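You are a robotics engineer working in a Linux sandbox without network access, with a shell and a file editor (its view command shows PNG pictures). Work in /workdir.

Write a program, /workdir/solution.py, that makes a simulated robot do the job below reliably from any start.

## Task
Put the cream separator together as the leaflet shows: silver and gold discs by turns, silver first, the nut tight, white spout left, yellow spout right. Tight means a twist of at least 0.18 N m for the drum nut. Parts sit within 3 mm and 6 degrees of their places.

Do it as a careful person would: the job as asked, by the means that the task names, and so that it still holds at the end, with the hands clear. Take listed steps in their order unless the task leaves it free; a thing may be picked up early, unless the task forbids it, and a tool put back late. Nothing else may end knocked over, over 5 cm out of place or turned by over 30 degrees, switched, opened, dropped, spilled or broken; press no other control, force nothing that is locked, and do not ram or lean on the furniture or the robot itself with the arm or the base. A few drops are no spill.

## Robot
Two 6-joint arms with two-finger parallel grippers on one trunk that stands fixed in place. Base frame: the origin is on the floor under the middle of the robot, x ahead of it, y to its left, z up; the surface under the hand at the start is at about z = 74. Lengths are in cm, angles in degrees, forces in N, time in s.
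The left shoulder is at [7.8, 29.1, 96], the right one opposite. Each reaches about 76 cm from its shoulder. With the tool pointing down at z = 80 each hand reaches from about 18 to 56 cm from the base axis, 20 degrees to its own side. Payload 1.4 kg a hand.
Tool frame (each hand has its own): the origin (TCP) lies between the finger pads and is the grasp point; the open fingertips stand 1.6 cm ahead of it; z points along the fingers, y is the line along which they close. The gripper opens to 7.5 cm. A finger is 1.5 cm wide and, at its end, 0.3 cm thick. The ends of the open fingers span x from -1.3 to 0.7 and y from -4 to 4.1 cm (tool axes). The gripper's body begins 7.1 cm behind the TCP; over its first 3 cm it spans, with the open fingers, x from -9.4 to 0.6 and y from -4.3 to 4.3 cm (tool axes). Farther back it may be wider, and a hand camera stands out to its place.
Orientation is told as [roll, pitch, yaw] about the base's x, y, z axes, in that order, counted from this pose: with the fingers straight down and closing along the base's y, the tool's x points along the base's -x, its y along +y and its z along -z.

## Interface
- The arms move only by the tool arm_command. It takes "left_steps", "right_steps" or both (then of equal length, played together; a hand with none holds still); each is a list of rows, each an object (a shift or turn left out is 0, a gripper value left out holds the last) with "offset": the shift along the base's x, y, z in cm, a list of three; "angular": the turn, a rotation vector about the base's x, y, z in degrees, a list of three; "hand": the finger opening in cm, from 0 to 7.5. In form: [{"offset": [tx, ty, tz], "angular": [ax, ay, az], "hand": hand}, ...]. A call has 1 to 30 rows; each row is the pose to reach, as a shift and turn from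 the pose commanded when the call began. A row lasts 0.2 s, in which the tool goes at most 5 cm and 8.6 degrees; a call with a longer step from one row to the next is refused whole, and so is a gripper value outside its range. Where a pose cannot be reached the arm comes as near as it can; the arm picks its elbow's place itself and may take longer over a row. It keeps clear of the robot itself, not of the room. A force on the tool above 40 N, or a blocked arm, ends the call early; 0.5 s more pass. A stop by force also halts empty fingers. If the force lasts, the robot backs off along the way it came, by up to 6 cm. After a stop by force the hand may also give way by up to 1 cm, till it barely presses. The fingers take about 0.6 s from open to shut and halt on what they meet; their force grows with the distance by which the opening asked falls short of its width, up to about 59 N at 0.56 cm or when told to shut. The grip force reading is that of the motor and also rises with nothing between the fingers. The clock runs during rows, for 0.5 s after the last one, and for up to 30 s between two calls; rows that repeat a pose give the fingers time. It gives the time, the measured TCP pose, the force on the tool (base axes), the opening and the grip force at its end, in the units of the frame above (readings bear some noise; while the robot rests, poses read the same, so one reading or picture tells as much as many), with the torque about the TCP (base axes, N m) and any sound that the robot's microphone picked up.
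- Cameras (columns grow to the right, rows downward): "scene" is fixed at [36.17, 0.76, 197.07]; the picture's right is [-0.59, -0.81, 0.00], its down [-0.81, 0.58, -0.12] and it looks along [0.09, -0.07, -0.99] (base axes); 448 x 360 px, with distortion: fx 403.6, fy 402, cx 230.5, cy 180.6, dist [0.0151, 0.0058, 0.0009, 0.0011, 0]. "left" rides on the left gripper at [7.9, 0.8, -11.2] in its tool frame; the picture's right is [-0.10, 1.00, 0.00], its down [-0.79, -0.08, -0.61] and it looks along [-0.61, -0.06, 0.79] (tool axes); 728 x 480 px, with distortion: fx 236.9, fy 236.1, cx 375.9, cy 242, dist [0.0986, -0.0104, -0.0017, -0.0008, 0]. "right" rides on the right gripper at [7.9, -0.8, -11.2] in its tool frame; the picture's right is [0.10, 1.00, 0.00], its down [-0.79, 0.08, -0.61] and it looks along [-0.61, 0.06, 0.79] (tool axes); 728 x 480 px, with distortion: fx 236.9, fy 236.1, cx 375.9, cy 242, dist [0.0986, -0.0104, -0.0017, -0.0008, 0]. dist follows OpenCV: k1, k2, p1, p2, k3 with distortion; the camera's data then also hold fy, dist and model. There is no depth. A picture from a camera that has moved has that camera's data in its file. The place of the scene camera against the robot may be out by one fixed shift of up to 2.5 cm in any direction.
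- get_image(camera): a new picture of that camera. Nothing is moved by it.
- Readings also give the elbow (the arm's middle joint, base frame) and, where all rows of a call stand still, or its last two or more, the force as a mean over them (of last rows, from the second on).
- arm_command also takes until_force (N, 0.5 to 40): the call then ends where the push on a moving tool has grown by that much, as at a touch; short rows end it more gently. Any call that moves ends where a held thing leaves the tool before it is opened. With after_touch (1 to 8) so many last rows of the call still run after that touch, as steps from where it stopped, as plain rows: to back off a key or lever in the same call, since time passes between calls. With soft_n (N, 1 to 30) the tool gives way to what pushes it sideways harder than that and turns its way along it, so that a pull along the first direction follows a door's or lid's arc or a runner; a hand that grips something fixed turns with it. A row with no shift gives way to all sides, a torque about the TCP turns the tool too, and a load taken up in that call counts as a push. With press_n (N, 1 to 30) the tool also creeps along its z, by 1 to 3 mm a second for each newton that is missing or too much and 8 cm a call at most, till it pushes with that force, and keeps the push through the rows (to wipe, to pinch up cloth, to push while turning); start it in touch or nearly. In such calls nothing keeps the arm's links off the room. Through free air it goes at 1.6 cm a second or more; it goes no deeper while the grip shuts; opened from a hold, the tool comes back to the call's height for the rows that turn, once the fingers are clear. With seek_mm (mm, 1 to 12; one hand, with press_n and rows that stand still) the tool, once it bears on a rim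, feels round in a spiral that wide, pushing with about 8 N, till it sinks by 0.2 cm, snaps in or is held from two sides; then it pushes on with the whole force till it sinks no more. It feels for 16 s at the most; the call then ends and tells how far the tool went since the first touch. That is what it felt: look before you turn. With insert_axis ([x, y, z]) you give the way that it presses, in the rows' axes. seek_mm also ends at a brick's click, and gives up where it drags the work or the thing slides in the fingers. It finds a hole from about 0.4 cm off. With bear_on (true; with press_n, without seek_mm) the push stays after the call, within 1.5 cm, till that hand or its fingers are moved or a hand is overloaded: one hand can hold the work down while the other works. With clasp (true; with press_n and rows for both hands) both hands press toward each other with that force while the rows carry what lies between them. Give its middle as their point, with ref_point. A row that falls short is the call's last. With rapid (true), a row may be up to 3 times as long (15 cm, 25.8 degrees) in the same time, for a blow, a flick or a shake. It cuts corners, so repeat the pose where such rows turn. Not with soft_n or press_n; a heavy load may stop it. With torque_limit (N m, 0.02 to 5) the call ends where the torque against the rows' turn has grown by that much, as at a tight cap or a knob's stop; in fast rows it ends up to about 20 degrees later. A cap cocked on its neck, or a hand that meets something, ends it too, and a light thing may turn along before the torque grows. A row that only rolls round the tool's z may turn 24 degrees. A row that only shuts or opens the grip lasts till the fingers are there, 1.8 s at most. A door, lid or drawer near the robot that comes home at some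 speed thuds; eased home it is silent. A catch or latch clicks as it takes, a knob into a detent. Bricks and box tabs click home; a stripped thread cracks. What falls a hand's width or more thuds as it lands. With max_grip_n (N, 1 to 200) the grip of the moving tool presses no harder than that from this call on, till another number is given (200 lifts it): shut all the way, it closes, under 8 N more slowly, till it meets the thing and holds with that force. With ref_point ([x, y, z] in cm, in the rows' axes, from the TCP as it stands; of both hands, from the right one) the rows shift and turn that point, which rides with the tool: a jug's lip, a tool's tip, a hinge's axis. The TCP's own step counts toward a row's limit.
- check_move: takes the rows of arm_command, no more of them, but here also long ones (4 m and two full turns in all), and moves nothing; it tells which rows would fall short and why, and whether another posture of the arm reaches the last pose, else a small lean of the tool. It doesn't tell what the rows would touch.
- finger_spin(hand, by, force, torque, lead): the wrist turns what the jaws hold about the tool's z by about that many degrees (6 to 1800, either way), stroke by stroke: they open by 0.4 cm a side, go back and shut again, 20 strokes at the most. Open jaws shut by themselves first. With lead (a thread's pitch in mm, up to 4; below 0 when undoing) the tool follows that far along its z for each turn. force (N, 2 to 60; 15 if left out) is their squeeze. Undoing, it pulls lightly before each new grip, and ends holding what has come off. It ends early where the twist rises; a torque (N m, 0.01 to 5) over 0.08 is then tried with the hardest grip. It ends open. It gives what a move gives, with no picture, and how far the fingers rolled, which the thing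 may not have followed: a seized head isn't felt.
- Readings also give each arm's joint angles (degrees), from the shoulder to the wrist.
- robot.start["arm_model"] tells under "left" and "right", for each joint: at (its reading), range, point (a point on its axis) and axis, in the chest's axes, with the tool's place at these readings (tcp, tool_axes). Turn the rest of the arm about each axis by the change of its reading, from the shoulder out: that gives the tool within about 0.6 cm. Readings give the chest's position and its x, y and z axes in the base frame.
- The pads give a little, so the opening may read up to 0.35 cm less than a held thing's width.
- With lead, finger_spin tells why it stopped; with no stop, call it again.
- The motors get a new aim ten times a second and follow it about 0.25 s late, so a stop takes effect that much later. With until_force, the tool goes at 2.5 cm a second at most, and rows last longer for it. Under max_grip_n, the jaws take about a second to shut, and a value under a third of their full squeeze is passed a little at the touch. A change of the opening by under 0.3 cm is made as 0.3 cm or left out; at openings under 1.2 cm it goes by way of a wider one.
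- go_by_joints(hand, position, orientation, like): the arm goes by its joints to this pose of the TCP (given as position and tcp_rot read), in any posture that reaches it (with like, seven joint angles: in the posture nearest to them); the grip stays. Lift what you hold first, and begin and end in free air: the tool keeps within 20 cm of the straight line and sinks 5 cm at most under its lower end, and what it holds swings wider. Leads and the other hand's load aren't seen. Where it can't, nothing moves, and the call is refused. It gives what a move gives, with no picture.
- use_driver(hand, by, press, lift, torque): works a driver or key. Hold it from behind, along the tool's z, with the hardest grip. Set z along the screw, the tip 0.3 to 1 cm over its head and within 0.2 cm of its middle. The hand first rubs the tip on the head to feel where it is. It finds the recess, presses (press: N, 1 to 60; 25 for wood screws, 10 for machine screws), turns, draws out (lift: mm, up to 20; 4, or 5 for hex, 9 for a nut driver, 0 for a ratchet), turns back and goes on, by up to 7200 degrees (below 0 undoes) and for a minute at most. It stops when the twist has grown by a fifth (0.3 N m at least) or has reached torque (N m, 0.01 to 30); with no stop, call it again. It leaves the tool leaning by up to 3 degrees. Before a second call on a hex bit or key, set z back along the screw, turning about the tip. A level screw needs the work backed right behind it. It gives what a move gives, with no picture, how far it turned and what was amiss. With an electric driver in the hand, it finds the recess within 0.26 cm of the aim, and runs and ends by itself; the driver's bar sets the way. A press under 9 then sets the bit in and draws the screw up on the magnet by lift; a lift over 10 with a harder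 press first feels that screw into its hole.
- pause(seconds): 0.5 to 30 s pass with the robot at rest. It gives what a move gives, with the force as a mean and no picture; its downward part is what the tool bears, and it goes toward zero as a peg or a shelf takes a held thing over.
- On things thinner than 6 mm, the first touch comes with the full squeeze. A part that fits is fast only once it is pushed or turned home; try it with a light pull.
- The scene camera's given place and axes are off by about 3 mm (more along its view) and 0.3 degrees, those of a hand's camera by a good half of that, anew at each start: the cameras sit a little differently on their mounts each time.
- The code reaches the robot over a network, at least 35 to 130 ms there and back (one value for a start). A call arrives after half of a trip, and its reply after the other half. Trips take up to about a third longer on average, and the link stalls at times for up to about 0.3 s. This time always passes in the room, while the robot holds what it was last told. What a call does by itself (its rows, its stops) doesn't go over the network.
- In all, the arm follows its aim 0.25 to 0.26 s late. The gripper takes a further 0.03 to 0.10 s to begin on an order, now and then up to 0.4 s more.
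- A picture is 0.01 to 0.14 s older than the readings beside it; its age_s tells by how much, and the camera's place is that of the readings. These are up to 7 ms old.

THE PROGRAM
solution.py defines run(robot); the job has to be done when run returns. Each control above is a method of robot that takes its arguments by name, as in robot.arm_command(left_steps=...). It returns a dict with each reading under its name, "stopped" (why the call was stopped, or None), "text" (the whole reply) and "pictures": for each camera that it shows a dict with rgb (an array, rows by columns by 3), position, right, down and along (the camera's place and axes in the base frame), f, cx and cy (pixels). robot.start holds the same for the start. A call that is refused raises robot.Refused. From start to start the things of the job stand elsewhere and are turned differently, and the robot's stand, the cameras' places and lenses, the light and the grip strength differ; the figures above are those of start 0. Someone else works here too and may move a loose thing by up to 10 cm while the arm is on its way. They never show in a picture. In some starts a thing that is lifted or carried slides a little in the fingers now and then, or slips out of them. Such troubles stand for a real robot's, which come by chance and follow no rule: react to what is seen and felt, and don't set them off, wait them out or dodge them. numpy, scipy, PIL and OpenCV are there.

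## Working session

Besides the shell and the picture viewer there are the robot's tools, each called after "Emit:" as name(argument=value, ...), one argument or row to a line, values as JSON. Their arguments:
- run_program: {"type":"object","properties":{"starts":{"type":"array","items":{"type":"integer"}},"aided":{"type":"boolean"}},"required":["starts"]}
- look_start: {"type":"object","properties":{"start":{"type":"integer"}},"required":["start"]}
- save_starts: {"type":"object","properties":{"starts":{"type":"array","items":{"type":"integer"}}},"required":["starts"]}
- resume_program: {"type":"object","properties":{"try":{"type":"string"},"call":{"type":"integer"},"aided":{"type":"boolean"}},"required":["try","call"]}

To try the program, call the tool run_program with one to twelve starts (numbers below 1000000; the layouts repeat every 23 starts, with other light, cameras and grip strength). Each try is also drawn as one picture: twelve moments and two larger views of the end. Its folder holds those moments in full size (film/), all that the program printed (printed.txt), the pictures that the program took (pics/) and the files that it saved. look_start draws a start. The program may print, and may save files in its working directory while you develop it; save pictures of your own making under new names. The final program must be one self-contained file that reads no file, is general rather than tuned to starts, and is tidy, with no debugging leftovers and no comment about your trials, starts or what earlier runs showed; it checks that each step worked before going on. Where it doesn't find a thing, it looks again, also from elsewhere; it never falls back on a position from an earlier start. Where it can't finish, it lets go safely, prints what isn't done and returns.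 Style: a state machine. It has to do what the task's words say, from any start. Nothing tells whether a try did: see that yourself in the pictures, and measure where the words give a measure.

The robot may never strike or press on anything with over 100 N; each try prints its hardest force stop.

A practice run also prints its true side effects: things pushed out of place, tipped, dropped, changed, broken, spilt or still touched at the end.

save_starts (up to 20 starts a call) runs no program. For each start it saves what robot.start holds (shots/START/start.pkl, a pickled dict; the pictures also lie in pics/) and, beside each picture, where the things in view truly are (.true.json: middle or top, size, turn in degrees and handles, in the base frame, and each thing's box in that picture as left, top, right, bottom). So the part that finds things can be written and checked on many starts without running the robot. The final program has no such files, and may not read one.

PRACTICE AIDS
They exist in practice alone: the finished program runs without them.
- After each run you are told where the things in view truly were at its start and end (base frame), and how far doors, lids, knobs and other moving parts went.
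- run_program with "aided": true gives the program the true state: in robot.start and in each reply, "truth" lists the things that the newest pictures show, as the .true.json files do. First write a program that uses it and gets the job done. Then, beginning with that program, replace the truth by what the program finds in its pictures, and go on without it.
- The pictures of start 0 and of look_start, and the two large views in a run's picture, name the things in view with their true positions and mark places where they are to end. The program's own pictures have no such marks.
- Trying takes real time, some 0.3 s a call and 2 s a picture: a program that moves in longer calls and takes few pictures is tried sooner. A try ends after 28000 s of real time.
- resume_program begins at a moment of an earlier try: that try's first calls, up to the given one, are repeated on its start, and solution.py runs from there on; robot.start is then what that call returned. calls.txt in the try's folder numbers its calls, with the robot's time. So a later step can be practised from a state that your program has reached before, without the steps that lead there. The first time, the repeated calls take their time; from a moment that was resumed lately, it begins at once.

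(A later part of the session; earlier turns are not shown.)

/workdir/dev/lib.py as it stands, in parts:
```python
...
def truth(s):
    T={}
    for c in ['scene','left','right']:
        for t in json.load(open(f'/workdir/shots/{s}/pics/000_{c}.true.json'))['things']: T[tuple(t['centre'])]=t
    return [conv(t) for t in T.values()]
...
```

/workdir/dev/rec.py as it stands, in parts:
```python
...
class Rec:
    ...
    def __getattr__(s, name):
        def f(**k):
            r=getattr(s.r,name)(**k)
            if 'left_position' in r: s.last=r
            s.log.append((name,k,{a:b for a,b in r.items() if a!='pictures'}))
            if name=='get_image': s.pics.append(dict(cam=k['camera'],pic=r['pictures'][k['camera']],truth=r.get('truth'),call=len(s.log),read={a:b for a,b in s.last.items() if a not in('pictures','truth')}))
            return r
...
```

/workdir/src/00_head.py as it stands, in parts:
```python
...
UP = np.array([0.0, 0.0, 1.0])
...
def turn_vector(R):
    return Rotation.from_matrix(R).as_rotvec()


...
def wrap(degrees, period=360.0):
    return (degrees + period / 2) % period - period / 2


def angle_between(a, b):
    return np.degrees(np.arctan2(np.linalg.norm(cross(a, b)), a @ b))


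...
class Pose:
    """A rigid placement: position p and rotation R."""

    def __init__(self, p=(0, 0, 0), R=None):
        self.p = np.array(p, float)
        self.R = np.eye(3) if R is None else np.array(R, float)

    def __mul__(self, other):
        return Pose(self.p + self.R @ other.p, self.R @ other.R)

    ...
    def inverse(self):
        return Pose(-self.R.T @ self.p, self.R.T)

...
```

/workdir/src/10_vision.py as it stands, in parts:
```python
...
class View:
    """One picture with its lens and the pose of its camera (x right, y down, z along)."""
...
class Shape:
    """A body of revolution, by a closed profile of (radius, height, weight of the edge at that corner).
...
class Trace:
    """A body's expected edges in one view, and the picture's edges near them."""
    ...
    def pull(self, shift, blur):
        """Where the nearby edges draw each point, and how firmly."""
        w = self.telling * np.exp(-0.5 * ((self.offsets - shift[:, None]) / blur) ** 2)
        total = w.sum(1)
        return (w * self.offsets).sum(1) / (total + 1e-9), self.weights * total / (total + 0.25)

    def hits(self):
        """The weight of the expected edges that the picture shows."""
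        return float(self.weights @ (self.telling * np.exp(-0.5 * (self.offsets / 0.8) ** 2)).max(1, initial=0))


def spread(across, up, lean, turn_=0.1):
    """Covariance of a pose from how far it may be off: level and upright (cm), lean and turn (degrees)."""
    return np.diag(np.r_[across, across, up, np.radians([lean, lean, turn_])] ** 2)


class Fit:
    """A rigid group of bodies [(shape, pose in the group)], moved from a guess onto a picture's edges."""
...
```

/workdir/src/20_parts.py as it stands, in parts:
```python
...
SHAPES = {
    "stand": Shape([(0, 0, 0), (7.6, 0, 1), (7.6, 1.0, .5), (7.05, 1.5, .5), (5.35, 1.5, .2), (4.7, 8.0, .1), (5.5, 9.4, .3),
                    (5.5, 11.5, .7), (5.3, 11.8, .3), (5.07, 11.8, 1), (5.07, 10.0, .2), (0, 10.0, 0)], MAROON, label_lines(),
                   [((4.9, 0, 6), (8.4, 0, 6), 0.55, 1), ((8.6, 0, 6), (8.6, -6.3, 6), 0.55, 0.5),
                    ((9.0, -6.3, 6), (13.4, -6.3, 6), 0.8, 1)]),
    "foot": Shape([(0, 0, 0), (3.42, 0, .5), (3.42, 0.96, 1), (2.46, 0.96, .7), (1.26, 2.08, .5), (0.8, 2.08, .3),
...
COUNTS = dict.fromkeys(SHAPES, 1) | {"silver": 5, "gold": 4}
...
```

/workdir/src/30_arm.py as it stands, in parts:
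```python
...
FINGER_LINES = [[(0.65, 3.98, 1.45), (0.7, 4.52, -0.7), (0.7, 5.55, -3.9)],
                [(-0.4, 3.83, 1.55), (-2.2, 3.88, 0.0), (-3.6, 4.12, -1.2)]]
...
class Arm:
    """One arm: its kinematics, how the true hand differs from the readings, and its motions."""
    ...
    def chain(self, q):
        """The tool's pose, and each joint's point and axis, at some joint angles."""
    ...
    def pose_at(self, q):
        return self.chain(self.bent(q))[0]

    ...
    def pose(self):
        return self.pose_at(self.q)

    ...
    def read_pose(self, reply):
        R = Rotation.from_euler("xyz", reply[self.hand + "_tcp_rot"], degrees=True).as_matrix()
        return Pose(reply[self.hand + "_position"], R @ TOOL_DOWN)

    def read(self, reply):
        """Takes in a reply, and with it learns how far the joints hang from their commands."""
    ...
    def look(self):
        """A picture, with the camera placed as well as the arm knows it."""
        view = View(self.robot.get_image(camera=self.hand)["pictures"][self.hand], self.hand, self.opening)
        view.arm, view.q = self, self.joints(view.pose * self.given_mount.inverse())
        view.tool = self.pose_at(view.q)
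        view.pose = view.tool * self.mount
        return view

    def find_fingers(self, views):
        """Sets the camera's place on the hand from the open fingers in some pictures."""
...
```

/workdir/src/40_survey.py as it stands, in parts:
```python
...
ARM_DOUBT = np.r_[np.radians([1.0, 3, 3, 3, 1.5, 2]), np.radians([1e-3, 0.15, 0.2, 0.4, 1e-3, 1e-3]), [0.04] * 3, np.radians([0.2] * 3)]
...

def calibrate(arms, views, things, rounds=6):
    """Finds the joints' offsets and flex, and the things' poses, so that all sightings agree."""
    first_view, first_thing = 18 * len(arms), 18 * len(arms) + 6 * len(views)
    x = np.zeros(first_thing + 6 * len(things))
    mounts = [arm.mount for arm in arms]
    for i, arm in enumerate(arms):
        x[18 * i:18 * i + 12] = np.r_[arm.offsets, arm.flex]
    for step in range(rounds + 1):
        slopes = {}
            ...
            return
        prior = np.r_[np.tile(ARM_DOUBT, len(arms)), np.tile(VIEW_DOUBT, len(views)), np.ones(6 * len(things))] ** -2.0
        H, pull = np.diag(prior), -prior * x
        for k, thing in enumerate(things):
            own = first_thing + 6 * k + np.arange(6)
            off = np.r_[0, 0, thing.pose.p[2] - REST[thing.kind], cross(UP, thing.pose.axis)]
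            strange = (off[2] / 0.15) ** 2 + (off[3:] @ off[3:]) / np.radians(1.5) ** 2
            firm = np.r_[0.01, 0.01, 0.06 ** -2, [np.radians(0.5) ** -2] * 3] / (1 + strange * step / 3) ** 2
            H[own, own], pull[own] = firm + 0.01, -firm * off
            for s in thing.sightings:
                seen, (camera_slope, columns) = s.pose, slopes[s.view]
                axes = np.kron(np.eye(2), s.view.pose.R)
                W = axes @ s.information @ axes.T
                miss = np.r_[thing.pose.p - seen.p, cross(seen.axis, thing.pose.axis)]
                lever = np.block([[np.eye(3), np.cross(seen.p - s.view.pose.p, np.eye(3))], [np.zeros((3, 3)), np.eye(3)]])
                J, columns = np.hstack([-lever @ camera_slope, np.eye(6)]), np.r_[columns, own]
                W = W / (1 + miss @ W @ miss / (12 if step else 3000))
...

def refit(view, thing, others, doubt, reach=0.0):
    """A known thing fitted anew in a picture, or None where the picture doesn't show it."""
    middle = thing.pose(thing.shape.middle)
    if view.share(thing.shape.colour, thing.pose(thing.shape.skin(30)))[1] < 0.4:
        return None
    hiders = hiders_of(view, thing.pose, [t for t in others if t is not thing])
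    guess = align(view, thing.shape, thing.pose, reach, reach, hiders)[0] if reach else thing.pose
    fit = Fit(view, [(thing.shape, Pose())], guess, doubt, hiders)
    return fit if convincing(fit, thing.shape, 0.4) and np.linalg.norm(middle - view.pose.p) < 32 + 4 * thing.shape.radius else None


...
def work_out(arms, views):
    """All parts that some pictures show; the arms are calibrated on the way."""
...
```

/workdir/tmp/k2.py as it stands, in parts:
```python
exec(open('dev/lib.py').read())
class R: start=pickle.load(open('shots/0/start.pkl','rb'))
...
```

Emit:
run_program(
  starts=[0,1,2,3,4,5],
)

```text
start 0: the program ran to its end; ended at 65 s after 39 calls; force stops 0; side effects: none; picture: runs/010_start0/film.png
truly, at the start (base frame, cm): cream separator stand middle [55.5, -7.3, 79.9], turned -55.0 degrees; drum foot middle [42.2, 14.5, 79.6], turned -104.0 degrees; silver cone disc middle [45.4, 33.7, 76.9], turned -89.0 degrees; gold cone disc middle [36.5, 42.2, 76.9], turned -89.0 degrees; silver cone disc middle [62.6, 14.8, 76.9], turned -89.0 degrees; gold cone disc middle [54.1, 33.9, 76.9], turned -89.0 degrees; silver cone disc middle [53.9, 42.6, 76.9], turned -89.0 degrees; gold cone disc middle [45.6, 25.0, 76.9], turned -89.0 degrees; silver cone disc middle [62.4, 23.8, 76.9], turned -89.0 degrees; gold cone disc middle [45.2, 42.4, 76.9], turned -89.0 degrees; silver cone disc middle [54.3, 25.2, 76.9], turned -89.0 degrees; blue neck disc middle [31.0, 21.7, 76.0], turned -44.0 degrees; drum hood middle [53.1, 13.4, 78.4], turned 119.0 degrees; white milk spout middle [39.6, -48.8, 77.6], turned -90.0 degrees; yellow cream spout middle [51.7, -32.0, 77.1], turned -90.0 degrees; float chamber middle [70.2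, -30.7, 76.8], turned -22.0 degrees
truly, at the end (base frame, cm): cream separator stand middle [55.5, -7.3, 79.9], turned -55.0 degrees; drum foot middle [42.2, 14.5, 79.6], turned -104.0 degrees; silver cone disc middle [45.4, 33.7, 76.9], turned -89.0 degrees; gold cone disc middle [36.5, 42.2, 76.9], turned -89.0 degrees; silver cone disc middle [62.6, 14.8, 76.9], turned -89.0 degrees; gold cone disc middle [54.1, 33.9, 76.9], turned -89.0 degrees; silver cone disc middle [53.9, 42.6, 76.9], turned -89.0 degrees; gold cone disc middle [45.6, 25.0, 76.9], turned -89.0 degrees; silver cone disc middle [62.4, 23.8, 76.9], turned -89.0 degrees; gold cone disc middle [45.2, 42.4, 76.9], turned -89.0 degrees; silver cone disc middle [54.3, 25.2, 76.9], turned -89.0 degrees; blue neck disc middle [31.0, 21.7, 76.0], turned -44.0 degrees; drum hood middle [53.1, 13.4, 78.4], turned 119.0 degrees; white milk spout middle [39.6, -48.8, 77.6], turned -90.0 degrees; yellow cream spout middle [51.7, -32.0, 77.1], turned -90.0 degrees; float chamber middle [70.2, -30.7, 76.8], turned -22.0 degrees

start 1: the program ran to its end; ended at 66 s after 39 calls; force stops 0; side effects: none; picture: runs/010_start1/film.png
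truly, at the start (base frame, cm): cream separator stand middle [49.2, 3.2, 79.9], turned 27.0 degrees; drum foot middle [39.2, 22.6, 79.6], turned -35.0 degrees; silver cone disc middle [43.8, 43.9, 76.9], turned -90.0 degrees; gold cone disc middle [35.0, 52.6, 76.9], turned -90.0 degrees; silver cone disc middle [60.7, 24.7, 76.9], turned -90.0 degrees; gold cone disc middle [52.5, 44.0, 76.9], turned -90.0 degrees; silver cone disc middle [52.4, 52.7, 76.9], turned -90.0 degrees; gold cone disc middle [43.8, 35.2, 76.9], turned -90.0 degrees; silver cone disc middle [60.6, 33.7, 76.9], turned -90.0 degrees; gold cone disc middle [43.7, 52.6, 76.9], turned -90.0 degrees; silver cone disc middle [52.5, 35.3, 76.9], turned -90.0 degrees; blue neck disc middle [34.2, 36.8, 76.2], turned 56.0 degrees; drum hood middle [49.7, 24.6, 78.4], turned -90.0 degrees; white milk spout middle [35.8, -45.1, 77.6], turned 99.0 degrees; yellow cream spout middle [50.6, -22.3, 77.1], turned -90.0 degrees; float chamber middle [72.9, -22.4, 76.7], turned 9.0 degrees
truly, at the end (base frame, cm): cream separator stand middle [49.2, 3.2, 79.9], turned 27.0 degrees; drum foot middle [39.2, 22.6, 79.6], turned -35.0 degrees; silver cone disc middle [43.8, 43.9, 76.9], turned -90.0 degrees; silver cone disc middle [60.7, 24.7, 76.9], turned -90.0 degrees; gold cone disc middle [52.5, 44.0, 76.9], turned -90.0 degrees; silver cone disc middle [52.4, 52.7, 76.9], turned -90.0 degrees; gold cone disc middle [43.8, 35.2, 76.9], turned -90.0 degrees; silver cone disc middle [60.6, 33.7, 76.9], turned -90.0 degrees; gold cone disc middle [43.7, 52.6, 76.9], turned -90.0 degrees; silver cone disc middle [52.5, 35.3, 76.9], turned -90.0 degrees; blue neck disc middle [34.2, 36.8, 76.2], turned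 56.0 degrees; drum hood middle [49.7, 24.6, 78.4], turned -90.0 degrees; white milk spout middle [35.8, -45.1, 77.6], turned 99.0 degrees; yellow cream spout middle [50.6, -22.3, 77.1], turned -90.0 degrees; float chamber middle [72.9, -22.4, 76.7], turned 9.0 degrees; red float middle [37.8, -14.8, 76.1], turned 0.0 degrees

start 2: the program ran to its end; ended at 67 s after 39 calls; force stops 0; side effects: none; picture: runs/010_start2/film.png
truly, at the start (base frame, cm): cream separator stand middle [57.7, -6.7, 79.9], turned -66.0 degrees; drum foot middle [39.2, 10.4, 79.6], turned -76.0 degrees; silver cone disc middle [46.4, 32.8, 76.9], turned -88.0 degrees; gold cone disc middle [37.4, 41.2, 76.9], turned -88.0 degrees; silver cone disc middle [63.9, 14.0, 76.9], turned -88.0 degrees; gold cone disc middle [55.1, 33.1, 76.9], turned -88.0 degrees; silver cone disc middle [54.8, 41.7, 76.9], turned -88.0 degrees; gold cone disc middle [46.7, 24.1, 76.9], turned -88.0 degrees; silver cone disc middle [63.5, 23.0, 76.9], turned -88.0 degrees; gold cone disc middle [46.1, 41.5, 76.9], turned -88.0 degrees; silver cone disc middle [55.4, 24.4, 76.9], turned -88.0 degrees; blue neck disc middle [36.4, 25.7, 76.2], turned -48.0 degrees; drum hood middle [51.6, 15.6, 78.4], turned -53.0 degrees; white milk spout middle [39.1, -53.1, 77.6], turned 22.0 degrees; yellow cream spout middle [51.7, -31.6, 77.1], turned -89.0 degrees; float chamber middle [69.9, -32.1, 76.8], turned -130.0 degrees
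truly, at the end (base frame, cm): cream separator stand middle [57.7, -6.7, 79.9], turned -66.0 degrees; drum foot middle [39.2, 10.4, 79.6], turned -76.0 degrees; silver cone disc middle [46.4, 32.8, 76.9], turned -88.0 degrees; gold cone disc middle [37.4, 41.2, 76.9], turned -88.0 degrees; silver cone disc middle [63.9, 14.0, 76.9], turned -88.0 degrees; gold cone disc middle [55.1, 33.1, 76.9], turned -88.0 degrees; silver cone disc middle [54.8, 41.7, 76.9], turned -88.0 degrees; gold cone disc middle [46.7, 24.1, 76.9], turned -88.0 degrees; silver cone disc middle [63.5, 23.0, 76.9], turned -88.0 degrees; gold cone disc middle [46.1, 41.5, 76.9], turned -88.0 degrees; silver cone disc middle [55.4, 24.4, 76.9], turned -88.0 degrees; blue neck disc middle [36.4, 25.7, 76.2], turned -48.0 degrees; drum hood middle [51.6, 15.6, 78.4], turned -53.0 degrees; white milk spout middle [39.1, -53.1, 77.6], turned 22.0 degrees; yellow cream spout middle [51.7, -31.6, 77.1], turned -89.0 degrees; float chamber middle [69.9, -32.1, 76.8], turned -130.0 degrees

start 3: the program ran to its end; ended at 64 s after 39 calls; force stops 0; side effects: none; picture: runs/010_start3/film.png
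truly, at the start (base frame, cm): cream separator stand middle [56.7, -6.2, 79.9], turned 159.0 degrees; drum foot middle [39.9, 16.0, 79.6], turned 163.0 degrees; silver cone disc middle [47.5, 33.1, 76.9], turned -91.0 degrees; gold cone disc middle [39.0, 42.0, 76.9], turned -91.0 degrees; silver cone disc middle [63.9, 13.5, 76.9], turned -91.0 degrees; gold cone disc middle [56.2, 32.9, 76.9], turned -91.0 degrees; silver cone disc middle [56.4, 41.6, 76.9], turned -91.0 degrees; gold cone disc middle [47.3, 24.4, 76.9], turned -91.0 degrees; silver cone disc middle [64.1, 22.5, 76.9], turned -91.0 degrees; gold cone disc middle [47.7, 41.8, 76.9], turned -91.0 degrees; silver cone disc middle [56.0, 24.2, 76.9], turned -91.0 degrees; blue neck disc middle [38.6, 24.6, 76.2], turned -91.0 degrees; drum hood middle [52.5, 12.7, 78.4], turned 179.0 degrees; white milk spout middle [38.5, -49.2, 77.6], turned -90.0 degrees; yellow cream spout middle [50.5, -32.4, 77.1], turned -90.0 degrees; float chamber middle [73.6, -33.4, 76.6], turned -9.0 degrees
truly, at the end (base frame, cm): cream separator stand middle [56.7, -6.2, 79.9], turned 159.0 degrees; drum foot middle [39.9, 16.0, 79.6], turned 163.0 degrees; gold cone disc middle [39.0, 42.0, 76.9], turned -91.0 degrees; silver cone disc middle [63.9, 13.5, 76.9], turned -91.0 degrees; gold cone disc middle [56.2, 32.9, 76.9], turned -91.0 degrees; silver cone disc middle [56.4, 41.6, 76.9], turned -91.0 degrees; silver cone disc middle [64.1, 22.5, 76.9], turned -91.0 degrees; gold cone disc middle [47.7, 41.8, 76.9], turned -91.0 degrees; silver cone disc middle [56.0, 24.2, 76.9], turned -91.0 degrees; drum hood middle [52.5, 12.7, 78.4], turned 179.0 degrees; white milk spout middle [38.5, -49.2, 77.6],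 turned -90.0 degrees; yellow cream spout middle [50.5, -32.4, 77.1], turned -90.0 degrees; float chamber middle [73.6, -33.4, 76.6], turned -9.0 degrees; red float middle [37.5, -27.0, 76.1], turned -90.0 degrees; milk tank middle [55.4, -51.6, 79.0], turned 93.0 degrees; milk stopper middle [39.0, -35.0, 80.2], turned -90.0 degrees

start 4: the program ran to its end; ended at 68 s after 39 calls; force stops 0; side effects: none; picture: runs/010_start4/film.png
truly, at the start (base frame, cm): cream separator stand middle [55.0, -13.4, 79.9], turned -91.0 degrees; drum foot middle [37.2, 10.3, 79.6], turned -84.0 degrees; silver cone disc middle [41.0, 27.8, 76.9], turned -81.0 degrees; gold cone disc middle [31.0, 34.9, 76.9], turned -81.0 degrees; silver cone disc middle [60.8, 11.5, 76.9], turned -81.0 degrees; gold cone disc middle [49.6, 29.2, 76.9], turned -81.0 degrees; silver cone disc middle [48.2, 37.8, 76.9], turned -81.0 degrees; gold cone disc middle [42.5, 19.2, 76.9], turned -81.0 degrees; silver cone disc middle [59.3, 20.4, 76.9], turned -81.0 degrees; gold cone disc middle [39.6, 36.4, 76.9], turned -81.0 degrees; silver cone disc middle [51.0, 20.7, 76.9], turned -81.0 degrees; blue neck disc middle [30.8, 17.9, 76.2], turned -61.0 degrees; drum hood middle [53.5, 5.3, 78.4], turned 83.0 degrees; white milk spout middle [34.8, -60.7, 77.6], turned 100.0 degrees; yellow cream spout middle [46.7, -37.3, 77.1], turned -88.0 degrees; float chamber middle [66.1, -35.2, 76.8], turned -158.0 degrees
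truly, at the end (base frame, cm): cream separator stand middle [55.0, -13.4, 79.9], turned -91.0 degrees; drum foot middle [37.2, 10.3, 79.6], turned -84.0 degrees; silver cone disc middle [41.0, 27.8, 76.9], turned -81.0 degrees; gold cone disc middle [31.0, 34.9, 76.9], turned -81.0 degrees; silver cone disc middle [60.8, 11.5, 76.9], turned -81.0 degrees; gold cone disc middle [49.6, 29.2, 76.9], turned -81.0 degrees; silver cone disc middle [48.2, 37.8, 76.9], turned -81.0 degrees; gold cone disc middle [42.5, 19.2, 76.9], turned -81.0 degrees; gold cone disc middle [39.6, 36.4, 76.9], turned -81.0 degrees; silver cone disc middle [51.0, 20.7, 76.9], turned -81.0 degrees; blue neck disc middle [30.8, 17.9, 76.2], turned -61.0 degrees; drum hood middle [53.5, 5.3, 78.4], turned 83.0 degrees; white milk spout middle [34.8, -60.7, 77.6], turned 100.0 degrees; yellow cream spout middle [46.7, -37.3, 77.1], turned -88.0 degrees; float chamber middle [66.1, -35.2, 76.8], turned -158.0 degrees; red float middle [33.3, -30.2, 76.1], turned -2.0 degrees

start 5: the program ran to its end; ended at 63 s after 39 calls; force stops 0; side effects: none; picture: runs/010_start5/film.png
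truly, at the start (base frame, cm): cream separator stand middle [55.8, -9.5, 79.9], turned -101.0 degrees; drum foot middle [35.2, 11.3, 79.6], turned -143.0 degrees; silver cone disc middle [45.1, 31.7, 76.9], turned -85.0 degrees; gold cone disc middle [35.7, 39.7, 76.9], turned -85.0 degrees; silver cone disc middle [63.4, 13.9, 76.9], turned -85.0 degrees; gold cone disc middle [53.7, 32.4, 76.9], turned -85.0 degrees; silver cone disc middle [53.0, 41.1, 76.9], turned -85.0 degrees; gold cone disc middle [45.8, 23.0, 76.9], turned -85.0 degrees; silver cone disc middle [62.7, 22.8, 76.9], turned -85.0 degrees; gold cone disc middle [44.4, 40.4, 76.9], turned -85.0 degrees; silver cone disc middle [54.5, 23.8, 76.9], turned -85.0 degrees; blue neck disc middle [37.1, 22.3, 76.2], turned -85.0 degrees; drum hood middle [50.6, 10.4, 78.4], turned -148.0 degrees; white milk spout middle [37.9, -54.7, 77.6], turned 99.0 degrees; yellow cream spout middle [50.5, -32.4, 77.1], turned -90.0 degrees; float chamber middle [66.7, -33.9, 76.8], turned 133.0 degrees
truly, at the end (base frame, cm): cream separator stand middle [55.8, -9.5, 79.9], turned -101.0 degrees; drum foot middle [35.2, 11.3, 79.6], turned -143.0 degrees; silver cone disc middle [45.1, 31.7, 76.9], turned -85.0 degrees; gold cone disc middle [35.7, 39.7, 76.9], turned -85.0 degrees; silver cone disc middle [63.4, 13.9, 76.9], turned -85.0 degrees; gold cone disc middle [53.7, 32.4, 76.9], turned -85.0 degrees; silver cone disc middle [53.0, 41.1, 76.9], turned -85.0 degrees; gold cone disc middle [45.8, 23.0, 76.9], turned -85.0 degrees; silver cone disc middle [62.7, 22.8, 76.9], turned -85.0 degrees; gold cone disc middle [44.4, 40.4, 76.9], turned -85.0 degrees; silver cone disc middle [54.5, 23.8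, 76.9], turned -85.0 degrees; blue neck disc middle [37.1, 22.3, 76.2], turned -85.0 degrees; drum hood middle [50.6, 10.4, 78.4], turned -148.0 degrees; white milk spout middle [37.9, -54.7, 77.6], turned 99.0 degrees; yellow cream spout middle [50.5, -32.4, 77.1], turned -90.0 degrees; float chamber middle [66.7, -33.9, 76.8], turned 133.0 degrees
```

```bash
cd /workdir; cat >> dev/lib.py <<'E'
def replay(run,n=None):
    d=pickle.load(open(run+'/data.pkl','rb'))
    class R: start=d['start']
    arms={h:Arm(R,h) for h in('left','right')};V=[]
    for p in d['pics'][:n]:
        if p['cam']=='scene': V.append(View(p['pic']));continue
        a=arms[p['cam']];R.get_image=staticmethod(lambda camera:{'pictures':{camera:p['pic']}});a.opening=p['read'][a.hand+'_grip_width'];V.append(a.look());V[-1].read=p['read'];V[-1].truth=p['truth']
    return list(arms.values()),V,d
E
cat > tmp/c1.py <<'E'
exec(open('dev/lib.py').read())
cv2.setNumThreads(1)
for run in sys.argv[1:]:
    s=int(run.split('start')[1]);arms,V,d=replay(run,18);t0=time.time()
    for a in arms:
        f=a.find_fingers([v for v in V if v.arm is a]);print(a.hand,'fingers',round(f.match,2),f.pose.p,end=' ')
    T=work_out(arms,V);print('\n',run,'time %.0f'%(time.time()-t0),len(T),'missing',[k for k in SHAPES if sum(t.kind==k for t in T)<COUNTS[k]])
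    for a in arms: print('  ',np.degrees(a.offsets),np.degrees(a.flex[1:4]),'view resid',np.std([np.r_[(v.pose.p-(a.pose_at(v.q)*a.mount).p),np.degrees(turn_vector(v.pose.R@(a.pose_at(v.q)*a.mount).R.T))] for v in V if v.arm is a],0))
    G=truth(s%23 if s>39 else s);o=[]
    for t in T:
        g=min([g for g in G if g[0]==t.kind],key=lambda g:np.linalg.norm(g[1].p-t.pose.p),default=None)
        if t.kind in('gold','silver') and g and np.linalg.norm(g[1].p-t.pose.p)<1: o.append(t.pose.p-g[1].p);continue
        print('  ',t.kind,len(t.sightings),t.pose.p.round(1) if g is None else 'd'+str((t.pose.p-g[1].p).round(1)),'%.0f'%angle_between(UP,t.pose.axis),('dyaw %.0f'%wrap(t.pose.yaw-g[1].yaw,t.shape.period) if t.shape.lines else ''),end=';')
    print('\n   discs',len(o),np.mean(o,0),np.std(o,0))
    for v in V:
        for k in('hues','grain'): v.__dict__.pop(k,None)
        v.likenesses={}
    for a in arms: a.robot=None
    pickle.dump((arms,V,T),open(f'tmp/w{s}.pkl','wb'))
E
export OMP_NUM_THREADS=1 OPENBLAS_NUM_THREADS=1; python3 tmp/c1.py runs/010_start{0,1,2} > tmp/o1 2>&1 & python3 tmp/c1.py runs/010_start{3,4,5} > tmp/o2 2>&1; wait; cat tmp/o1 tmp/o2
```

```text
numpy/_core/fromnumeric.py:3860: RuntimeWarning: Mean of empty slice.
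  return _methods._mean(a, axis=axis, dtype=dtype,
numpy/_core/_methods.py:144: RuntimeWarning: invalid value encountered in scalar divide
  ret = ret.dtype.type(ret / rcount)
numpy/_core/_methods.py:222: RuntimeWarning: Degrees of freedom <= 0 for slice
  ret = _var(a, axis=axis, dtype=dtype, out=out, ddof=ddof,
numpy/_core/_methods.py:180: RuntimeWarning: invalid value encountered in divide
  arrmean = um.true_divide(arrmean, div, out=arrmean,
numpy/_core/_methods.py:214: RuntimeWarning: invalid value encountered in scalar divide
  ret = ret.dtype.type(ret / rcount)
left fingers 0.66 [-0.34  0.01  0.  ] right fingers 0.63 [-0.42  0.06  0.13] 
 runs/010_start0 time 33 20 missing []
   [-0.84  0.23 -1.31 -0.3  -0.35  1.55] [0.04 0.   0.32] view resid [0.06 0.08 0.04 0.08 0.11 0.15]
   [ 0.36  0.57 -1.99 -1.68  0.51  0.49] [0.03 0.07 0.08] view resid [0.06 0.08 0.1  0.13 0.09 0.08]
   yellow 8 d[ 1.3 -0.   0.1] 0 dyaw -1;   chamber 6 d[ 1.4  0.1 -0.4] 1 ;   stand 10 d[ 1.2  0.2 -0.1] 1 dyaw 2;   silver 5 d[ 0.8  0.6 -0.1] 1 ;   silver 2 d[ 0.9  0.6 -0.1] 0 ;   neck 4 d[0.9 0.3 0.9] 12 ;   float 4 [ 41.8 -26.8  74.8] 1 ;   hood 8 d[ 0.9  0.5 -0.1] 0 ;   plug 2 [ 42.  -34.4  75.2] 3 ;   foot 6 d[0.8 0.4 0. ] 0 dyaw -1;   nut 2 [36.6 36.6 74.8] 0 ;   white 3 d[ 1.3 -0.   0.5] 1 dyaw 0;   bowl 4 [ 60.5 -57.3  74.3] 1 ;
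   discs 7 [0.59 0.54 0.02] [0.09 0.06 0.03]
left fingers 0.63 [-0.36 -0.03  0.31] right fingers 0.64 [-0.31  0.05  0.03] 
 runs/010_start1 time 33 20 missing []
   [-0.45  0.47 -1.32  1.21 -1.07 -4.15] [ 0.07 -0.09  0.14] view resid [0.03 0.09 0.04 0.11 0.09 0.12]
   [-0.51 -0.34  0.01 -0.   -0.53 -0.11] [ 0.07 -0.02  0.17] view resid [0.07 0.07 0.03 0.14 0.06 0.13]
   yellow 9 d[ 0.1 -0.3 -0. ] 0 dyaw -1;   chamber 6 d[-0.  -0.4  0.4] 8 ;   stand 11 d[ 0.2 -0.  -0.1] 1 dyaw 2;   hood 8 d[0.2 0.3 0. ] 0 ;   neck 3 d[0.2 0.4 0. ] 0 ;   float 5 [ 37.8 -15.   74.9] 0 ;   foot 4 d[0.1 0.3 0.1] 0 dyaw -1;   nut 2 [36.9 46.1 74.8] 0 ;   white 3 d[-0.2 -0.2  0.4] 0 dyaw -0;   bowl 7 [ 66.6 -44.6  74.1] 1 ;   plug 2 [ 39.1 -25.   75.1] 1 ;
   discs 9 [ 0.3   0.4  -0.02] [0.06 0.12 0.05]
left fingers 0.64 [-0.18 -0.2   0.16] right fingers 0.65 [-0.1  -0.01  0.16] 
 runs/010_start2 time 31 20 missing []
   [ 0.46 -1.   -0.38 -3.06 -1.74  0.56] [0.1  0.06 0.26] view resid [0.07 0.03 0.06 0.15 0.15 0.14]
   [-1.51 -0.81 -0.    1.12  1.66  2.34] [0.08 0.03 0.09] view resid [0.07 0.06 0.08 0.08 0.11 0.13]
   yellow 8 d[-0.4 -1.6  0.2] 0 dyaw -3;   chamber 6 d[-0.6 -2.2 -0. ] 0 ;   stand 11 d[ 0.2 -1.5 -0. ] 0 dyaw -3;   gold 6 d[ 1.3 -1.2 -0. ] 0 ;   hood 9 d[ 0.8 -1.2 -0. ] 0 ;   silver 5 d[ 1.1 -1.3 -0. ] 0 ;   gold 4 d[ 1.  -1.1  0. ] 0 ;   neck 4 d[ 1.1 -0.7  0.1] 0 ;   silver 4 d[ 1.1 -1.4 -0.1] 0 ;   silver 4 d[ 1.3 -1.   0. ] 0 ;   gold 3 d[ 1.4 -0.7  0. ] 0 ;   silver 3 d[ 1.5 -1.1 -0. ] 0 ;   gold 3 d[ 1.5 -1.  -0. ] 0 ;   float 4 [ 38.4 -26.3  75. ] 1 ;   silver 2 d[ 0.8 -1.5 -0.1] 0 ;   foot 6 d[ 0.6 -0.9  0. ] 0 dyaw -2;   nut 3 [38.3 33.  74.8] 0 ;   white 3 d[-1.3 -1.3  0.6] 0 dyaw -1;   bowl 5 [ 68.4 -58.9  74.6] 9 ;   plug 1 [ 39.6 -35.5  74.8] 0 ;
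   discs 0 nan nan
numpy/_core/fromnumeric.py:3860: RuntimeWarning: Mean of empty slice.
  return _methods._mean(a, axis=axis, dtype=dtype,
numpy/_core/_methods.py:144: RuntimeWarning: invalid value encountered in scalar divide
  ret = ret.dtype.type(ret / rcount)
numpy/_core/_methods.py:222: RuntimeWarning: Degrees of freedom <= 0 for slice
  ret = _var(a, axis=axis, dtype=dtype, out=out, ddof=ddof,
numpy/_core/_methods.py:180: RuntimeWarning: invalid value encountered in divide
  arrmean = um.true_divide(arrmean, div, out=arrmean,
numpy/_core/_methods.py:214: RuntimeWarning: invalid value encountered in scalar divide
  ret = ret.dtype.type(ret / rcount)
left fingers 0.62 [ 0.22  0.02 -0.13] right fingers 0.62 [-0.2   0.05 -0.14] 
 runs/010_start3 time 35 20 missing []
   [-1.2   0.01  0.29  2.87  0.73  4.49] [0.03 0.   0.18] view resid [0.07 0.05 0.03 0.13 0.08 0.1 ]
   [ 0.02  0.25  0.06  1.76 -1.3  -0.71] [ 0.01 -0.04  0.29] view resid [0.08 0.07 0.06 0.1  0.1  0.15]
   stand 10 d[-0.8  0.6 -0.1] 0 dyaw 1;   yellow 7 d[-0.7  0.4  0. ] 0 dyaw 0;   gold 6 d[-1.4  0.9 -0. ] 0 ;   silver 6 d[-1.5  0.7  0. ] 0 ;   gold 5 d[-1.3  0.7  0. ] 0 ;   chamber 4 d[-0.8  0.5  0.5] 7 ;   silver 5 d[-1.3  0.9 -0. ] 0 ;   silver 5 d[-1.2  0.9 -0.1] 0 ;   neck 4 d[-1.4  0.5  0.1] 0 ;   gold 3 d[-1.7  0.8  0. ] 0 ;   hood 8 d[-1.1  0.7 -0.1] 0 ;   gold 3 d[-1.7  0.6  0.1] 0 ;   silver 4 d[-1.6  1.   0. ] 0 ;   float 4 [ 36.8 -26.8  74.8] 0 ;   plug 2 [ 38.4 -34.7  75. ] 1 ;   foot 6 d[-1.3  0.5  0. ] 0 dyaw 2;   silver 2 d[-1.1  0.9 -0.1] 0 ;   nut 2 [31.9 35.9 74.8] 0 ;   white 3 d[-0.6  0.3  0.3] 0 dyaw -1;   bowl 4 [ 55.1 -51.4  74.2] 1 ;
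   discs 0 nan nan
left fingers 0.65 [-0.35  0.04  0.44] right fingers 0.64 [-0.23 -0.06  0.12] 
 runs/010_start4 time 36 18 missing ['nut', 'plug']
   [-1.47  0.74 -1.2   1.65 -1.78 -0.6 ] [ 0.02 -0.01  0.31] view resid [0.07 0.04 0.05 0.15 0.13 0.14]
   [-0.18  0.76 -1.01  0.05 -1.08 -0.29] [-0.   -0.07  0.25] view resid [0.09 0.07 0.08 0.12 0.1  0.12]
   stand 10 d[ 0.4  0.3 -0. ] 0 dyaw -1;   chamber 6 d[ 0.5  0.1 -0.1] 0 ;   neck 4 d[-0.1  0.3  0.1] 0 ;   hood 7 d[ 0.1  0.5 -0. ] 0 ;   float 2 [ 33.7 -30.2  74.8] 0 ;   foot 6 d[0.  0.4 0. ] 0 dyaw -0;   gold 1 d[-10.9 -92.4  -0. ] 0 ;   gold 1 d[-16.4 -91.7   0. ] 0 ;   white 2 d[ 0.5 -0.   0.7] 0 dyaw -0;   yellow 4 d[0.5 0.  0.2] 0 dyaw -1;   bowl 4 [ 59.8 -61.4  74.5] 0 ;
   discs 7 [-0.15  0.56 -0.01] [0.14 0.08 0.06]
left fingers 0.63 [-0.17  0.01 -0.02] right fingers 0.62 [-0.2   0.13  0.21] 
 runs/010_start5 time 32 20 missing []
   [ 0.43  0.71 -1.15  0.82  0.82 -0.92] [-0.02  0.04  0.25] view resid [0.06 0.04 0.04 0.1  0.09 0.12]
   [-0.73  0.25 -0.47  1.15 -0.12  1.17] [0.03 0.01 0.17] view resid [0.07 0.08 0.07 0.15 0.08 0.17]
   stand 11 d[-0.2 -0.4 -0.2] 1 dyaw -2;   yellow 8 d[-0.5 -0.5  0. ] 0 dyaw -2;   chamber 5 d[-0.6 -0.8 -0.4] 1 ;   neck 4 d[-0.1  0.1  0.1] 0 ;   hood 7 d[-0.1 -0.1 -0.1] 0 ;   float 4 [ 36.9 -27.4  74.9] 1 ;   foot 5 d[-0.2  0.   0. ] 0 dyaw -1;   nut 2 [32.2 33.6 74.8] 0 ;   white 3 d[-0.9 -0.3  0.5] 1 dyaw -1;   bowl 4 [ 58.4 -55.3  74.2] 1 ;   plug 1 [ 38.5 -35.4  74.8] 0 ;
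   discs 9 [ 0.03 -0.01 -0.  ] [0.08 0.1  0.05]
```

```bash
cd /workdir; cat >> dev/lib.py <<'E'
_src=open('/workdir/src/40_survey.py').read()
_c=_src[_src.index('def calibrate'):_src.index('def refit')].replace('def calibrate','def anchored').replace("            H[own, own], pull[own] = firm","""            if hasattr(thing,'true'):
                off[:2]=(thing.pose.p-thing.true.p)[:2];firm[:2]=.06**-2
                if thing.kind not in('gold','silver','hood','stand','foot'): firm[:3]=[10,10,1]
            elif thing.kind in('bowl','plug'): firm[2]=1
            H[own, own], pull[own] = firm""")
exec(_c)
def attach(T,G):
    for t in T:
        g=min([g for g in G if g[0]==t.kind],key=lambda g:np.linalg.norm(g[1].p-t.pose.p),default=None)
        if g and np.linalg.norm(g[1].p-t.pose.p)<3 and angle_between(UP,t.pose.axis)<3: t.true=g[1]
E
cat > tmp/c2.py <<'E'
exec(open('dev/lib.py').read())
ARM_DOUBT[12:15]=.3
for s in range(6):
    arms,V,T=pickle.load(open(f'tmp/w{s}.pkl','rb'));attach(T,truth(s));m0=[a.mount for a in arms]
    anchored(arms,V,T,8)
    for a,m in zip(arms,m0):
        e=np.array([a.pose_at(v.q).p-a.chain(v.q)[0].p for v in V if v.arm is a])
        print(s,np.degrees(a.offsets),np.degrees(a.flex[1:4]),'mount-given',a.mount.p-a.given_mount.p,'-finger',a.mount.p-m.p,np.degrees(turn_vector(a.mount.R@a.given_mount.R.T)),'tcp',e.mean(0),np.std([np.r_[(v.pose.p-(a.pose_at(v.q)*a.mount).p),np.degrees(turn_vector(v.pose.R@(a.pose_at(v.q)*a.mount).R.T))] for v in V if v.arm is a],0).reshape(2,3).mean(1))
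E
python3 tmp/c2.py
```

```text
0 [-0.17 -0.33 -0.4   0.13 -0.39  1.86] [ 0.08 -0.04  0.07] mount-given [ 0.05 -0.02 -0.21] -finger [-0.16  0.01 -0.18] [-0.07 -0.28 -0.07] tcp [ 0.14 -0.13  0.12] [0.05 0.12]
0 [ 0.07 -1.08  0.39 -1.9   0.59  0.51] [ 0.13  0.   -0.2 ] mount-given [ 0.05 -0.02 -0.56] -finger [-0.22  0.05 -0.39] [-0.19 -0.04  0.16] tcp [ 0.59 -0.05  0.04] [0.08 0.13]
1 [-0.16  0.2  -1.25  1.48 -1.11 -3.7 ] [ 0.05 -0.05  0.23] mount-given [ 0.13  0.15 -0.07] -finger [-0.11  0.06  0.22] [-0.04  0.1  -0.15] tcp [0.01 0.02 0.27] [0.05 0.09]
1 [-0.62 -0.85 -0.25  0.29 -0.44 -0.24] [0.09 0.08 0.16] mount-given [ 0.03 -0.07  0.04] -finger [-0.15  0.03  0.05] [-0.3  -0.1   0.33] tcp [-0.2  -0.33 -0.  ] [0.06 0.12]
2 [-0.63 -3.75  3.09 -3.84 -1.57  0.89] [ 0.23  0.02 -0.25] mount-given [-0.02  0.22 -0.62] -finger [-0.18  0.06 -0.41] [ 0.24 -0.01  0.19] tcp [ 0.22 -0.11  0.02] [0.1  0.18]
2 [-0.05  0.21 -1.17  1.59  1.55  2.36] [0.06 0.01 0.05] mount-given [-0.07  0.02 -0.27] -finger [-0.07  0.   -0.06] [-0.03  0.23  0.09] tcp [-0.18 -0.32 -0.05] [0.06 0.09]
3 [-0.68  3.93 -3.44  3.28  0.49  3.93] [-0.19  0.    0.86] mount-given [-0.04 -0.18  0.39] -finger [ 0.19 -0.09  0.26] [-0.3  -0.06  0.1 ] tcp [-0.04  0.37 -0.22] [0.13 0.2 ]
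3 [-0.94  1.11 -0.74  1.77 -1.28 -0.72] [-0.05 -0.02  0.34] mount-given [0.21 0.   0.13] -finger [0.07 0.03 0.01] [ 0.1  -0.15 -0.12] tcp [-0.41 -0.35 -0.28] [0.07 0.13]
4 [-0.87  2.08 -2.26  2.1  -1.79 -0.54] [-0.05 -0.03  0.44] mount-given [ 0.28 -0.02 -0.49] -finger [-0.02 -0.01 -0.03] [ 0.07 -0.08 -0.16] tcp [ 0.1   0.11 -0.1 ] [0.06 0.14]
4 [-0.74 -0.67  0.04 -0.09 -1.1  -0.23] [ 0.08 -0.03  0.17] mount-given [ 0.01  0.08 -0.03] -finger [-0.17 -0.01  0.06] [ 0.08 -0.19 -0.18] tcp [ 0.03 -0.22  0.08] [0.07 0.11]
5 [ 0.28  1.02 -0.88  0.62  0.78 -0.78] [-0.04  0.02  0.18] mount-given [ 0.01 -0.07 -0.16] -finger [-0.06 -0.02 -0.15] [-0.21 -0.12  0.19] tcp [ 0.05  0.07 -0.13] [0.04 0.1 ]
5 [-0.55  1.04 -1.36  1.38 -0.14  1.1 ] [-0.    0.01  0.26] mount-given [ 0.2  -0.15 -0.2 ] -finger [ 0.02 -0.02  0.03] [0.08 0.02 0.06] tcp [-0.08 -0.27 -0.19] [0.08 0.15]
```

```bash
cd /workdir; cat > tmp/f2.py <<'E'
exec(open('dev/lib.py').read())
def blend(views):
    b=copy.copy(views[0]);b.__dict__.pop('grain',None);b.tone=np.percentile([np.minimum(v.tone,.6) for v in views],70,axis=0).astype(np.float32);b.free=np.ones_like(b.free);return b
B=[]
for s in range(6):
    arms,V,T=pickle.load(open(f'tmp/w{s}.pkl','rb'))
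    for a in arms: b=blend([v for v in V if v.arm is a]);b.pose=a.given_mount;B.append(b)
L=np.array(FINGER_LINES)
def mk(L): return Shape([(0,0,0),(.01,0,0),(0,.01,0)],lines=[(a*(1,s,1),b*(1,s,1),1.) for l in L for a,b in zip(l,l[1:]) for s in(-1,1)])
def fit(b,sh,g=Pose(),bl=(4,3,2,1.3,1,1)): return Fit(b,[(sh,Pose())],g,spread(.3,.3,.05,.05),turned=True,blurs=bl,expected=Pose())
P=[fit(b,mk(L)).pose for b in B]
def sc(L): sh=mk(L);return np.mean([Trace(b,sh,p,2,(),True).hits()/Trace(b,sh,p,2,(),True).weights.sum() for b,p in zip(B,P)])
for it in range(4):
    for i in range(2):
        for j in range(3):
            for ax in (1,2) if j==1 else (1,):
                c=[]
                for d in np.array([-.12,-.06,-.02,0,.02,.06,.12])*(1 if ax==1 else 2):
                    M=L.copy();M[i,j,ax]+=d
                    if ax==2: M[i,j,:2]+=(L[i,2,:2]-L[i,0,:2])/(L[i,2,2]-L[i,0,2])*d
                    c.append((sc(M),M))
                L=max(c,key=lambda c:c[0])[1]
    P=[fit(b,mk(L),p,(1.3,1,1)).pose for b,p in zip(B,P)];print(sc(L))
print(L.round(2).tolist());print(np.array([p.p for p in P]).T)
ims=[]
for b,p in list(zip(B,P))[:2]:
    im=cv2.cvtColor(cv2.resize((b.tone[190:300,240:520,0]/.6*255).astype(np.uint8),None,fx=5,fy=5,interpolation=cv2.INTER_CUBIC),cv2.COLOR_GRAY2BGR)
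    for u in Trace(b,mk(L),p,2,(),True).pixels: cv2.circle(im,tuple(np.round((u-[240,190]+.5)*5-.5).astype(int)),2,(0,0,255),-1)
    ims.append(im)
cv2.imwrite('tmp/a.png',np.vstack(ims))
for h in('left','right'):
    D=[]
    for s in range(40):
        class R: start=pickle.load(open(f'shots/{s}/start.pkl','rb'))
        a=Arm(R,h);b=blend([View(R.start['pictures'][h])]);b.pose=a.given_mount;f=fit(b,mk(L))
        if f.match>.5: D.append(f.pose.p)
    print(h,len(D),np.mean(D,0),np.median(D,0),np.std(D,0))
E
python3 tmp/f2.py
```

```text
0.8567234472371504
0.9115013419905807
0.9309674010844757
0.9326507746061069
[[[0.65, 4.12, 1.45], [0.7, 4.53, -1.1], [0.7, 5.69, -3.9]], [[-0.4, 3.81, 1.55], [-2.01, 3.89, 0.16], [-3.6, 4.06, -1.2]]]
[[-0.35 -0.43 -0.37 -0.32 -0.18 -0.11  0.22 -0.2  -0.37 -0.23 -0.18 -0.21]
 [ 0.02  0.06 -0.03  0.05 -0.21 -0.01  0.02  0.05  0.05 -0.06  0.02  0.13]
 [-0.    0.1   0.32 -0.02  0.14  0.12 -0.18 -0.2   0.45  0.07 -0.04  0.18]]
left 39 [-0.17 -0.05  0.25] [-0.18 -0.03  0.27] [0.15 0.11 0.2 ]
right 40 [-0.15 -0.01  0.08] [-0.16 -0.02  0.1 ] [0.19 0.15 0.16]
```

View /workdir/tmp/a.png

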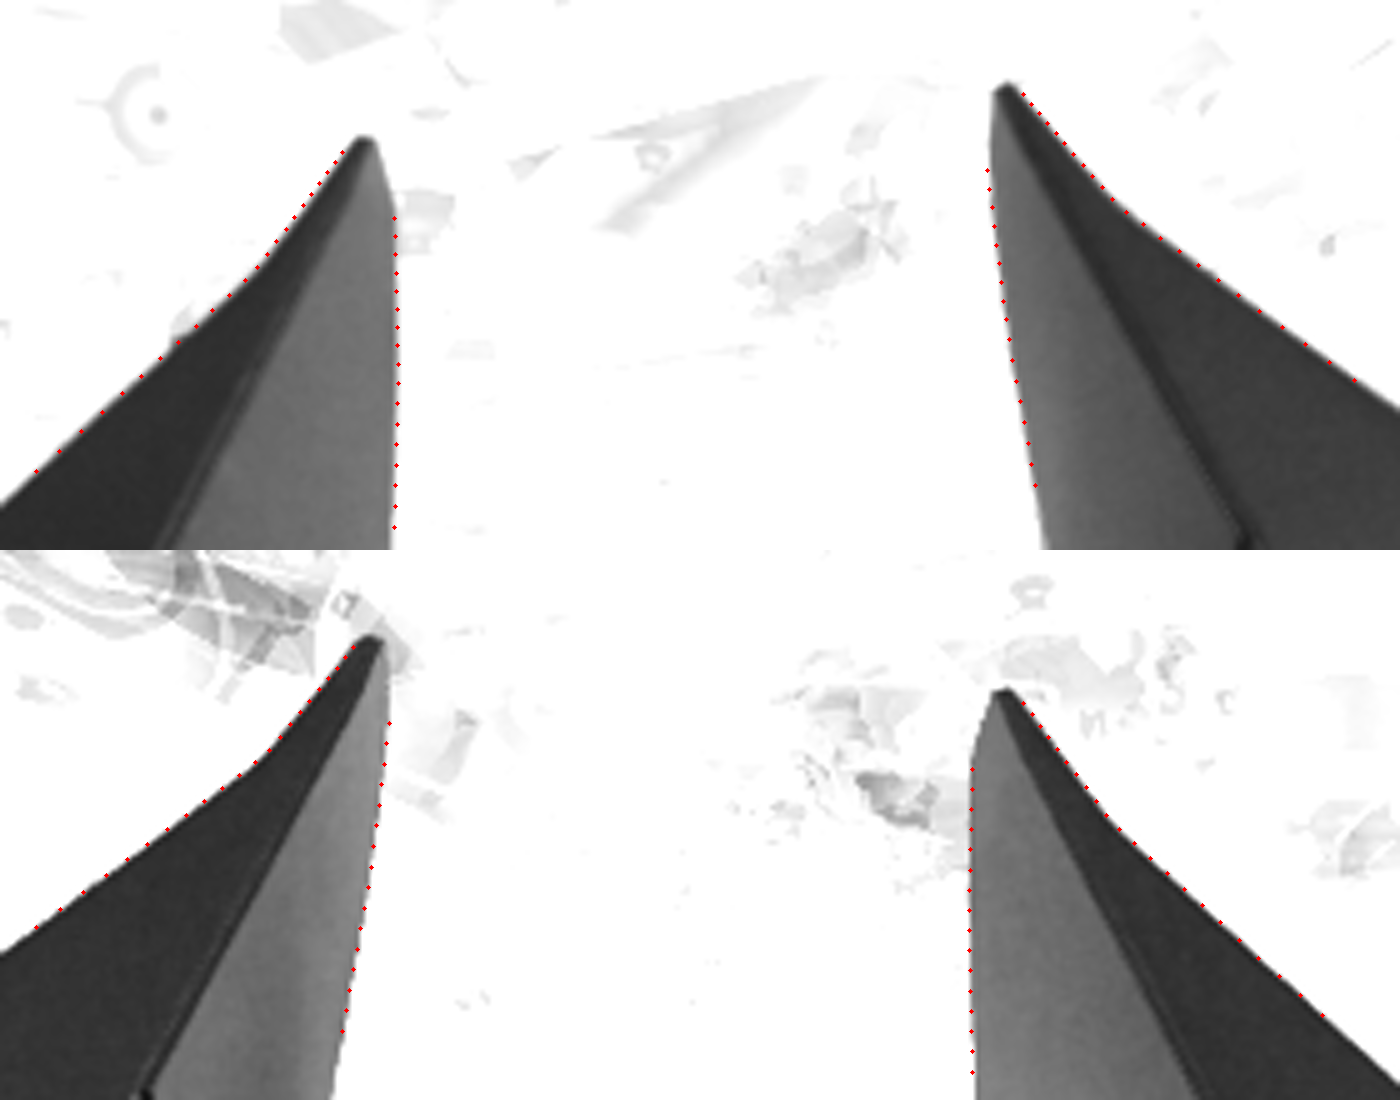

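```bash
cd /workdir; cat > tmp/f3.py <<'E'
exec(open('dev/lib.py').read())
np.set_printoptions(precision=3)
for s in range(4):
    arms,V,d=replay(f'runs/010_start{s}')
    for a in arms:
        M=np.array([(a.read_pose(p['read']).inverse()*View(p['pic']).pose).p for p in d['pics'] if p['cam']==a.hand])
        print(s,a.hand,a.given_mount.p,M.mean(0),M.std(0),(a.home_tool.inverse()*View(d['start']['pictures'][a.hand]).pose).p, a.home_tool.p-a.read_pose(d['start']).p)
print(d['start']['pictures']['left']['position'].tolist(),d['start']['pictures']['left']['right'].tolist(),d['log'][1][2]['left_position'])
E
python3 tmp/f3.py
```

```text
0 left [  7.801   0.819 -11.132] [  7.906   0.831 -11.098] [0.052 0.035 0.023] [  7.815   0.828 -11.124] [ 0.016 -0.012  0.01 ]
0 right [  7.862  -0.827 -11.22 ] [  7.886  -0.833 -11.211] [0.039 0.026 0.023] [  7.841  -0.834 -11.215] [-0.013 -0.001  0.01 ]
1 left [  7.86    0.918 -11.064] [  7.936   0.859 -11.091] [0.071 0.039 0.032] [  7.87    0.879 -11.064] [0.01 0.03 0.  ]
1 right [  7.842  -0.849 -11.19 ] [  7.858  -0.837 -11.189] [0.039 0.044 0.014] [  7.832  -0.845 -11.197] [0. 0. 0.]
2 left [  7.954   0.727 -11.118] [  7.96    0.714 -11.159] [0.036 0.05  0.022] [  7.955   0.711 -11.116] [-0.001  0.02   0.   ]
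2 right [  7.928  -0.713 -11.262] [  7.906  -0.722 -11.227] [0.034 0.025 0.022] [  7.895  -0.735 -11.221] [-0.033  0.009  0.04 ]
3 left [  7.99    0.74  -11.114] [  7.977   0.711 -11.158] [0.046 0.063 0.02 ] [  7.967   0.719 -11.13 ] [-0.014  0.018 -0.01 ]
3 right [  7.91   -0.716 -11.218] [  7.903  -0.714 -11.234] [0.038 0.028 0.018] [  7.891  -0.729 -11.241] [-0.016  0.018 -0.02 ]
[22.16, 15.21, 113.02] [0.1072, 0.9942, -0.0132] [34.0, 22.2, 100.01]
```

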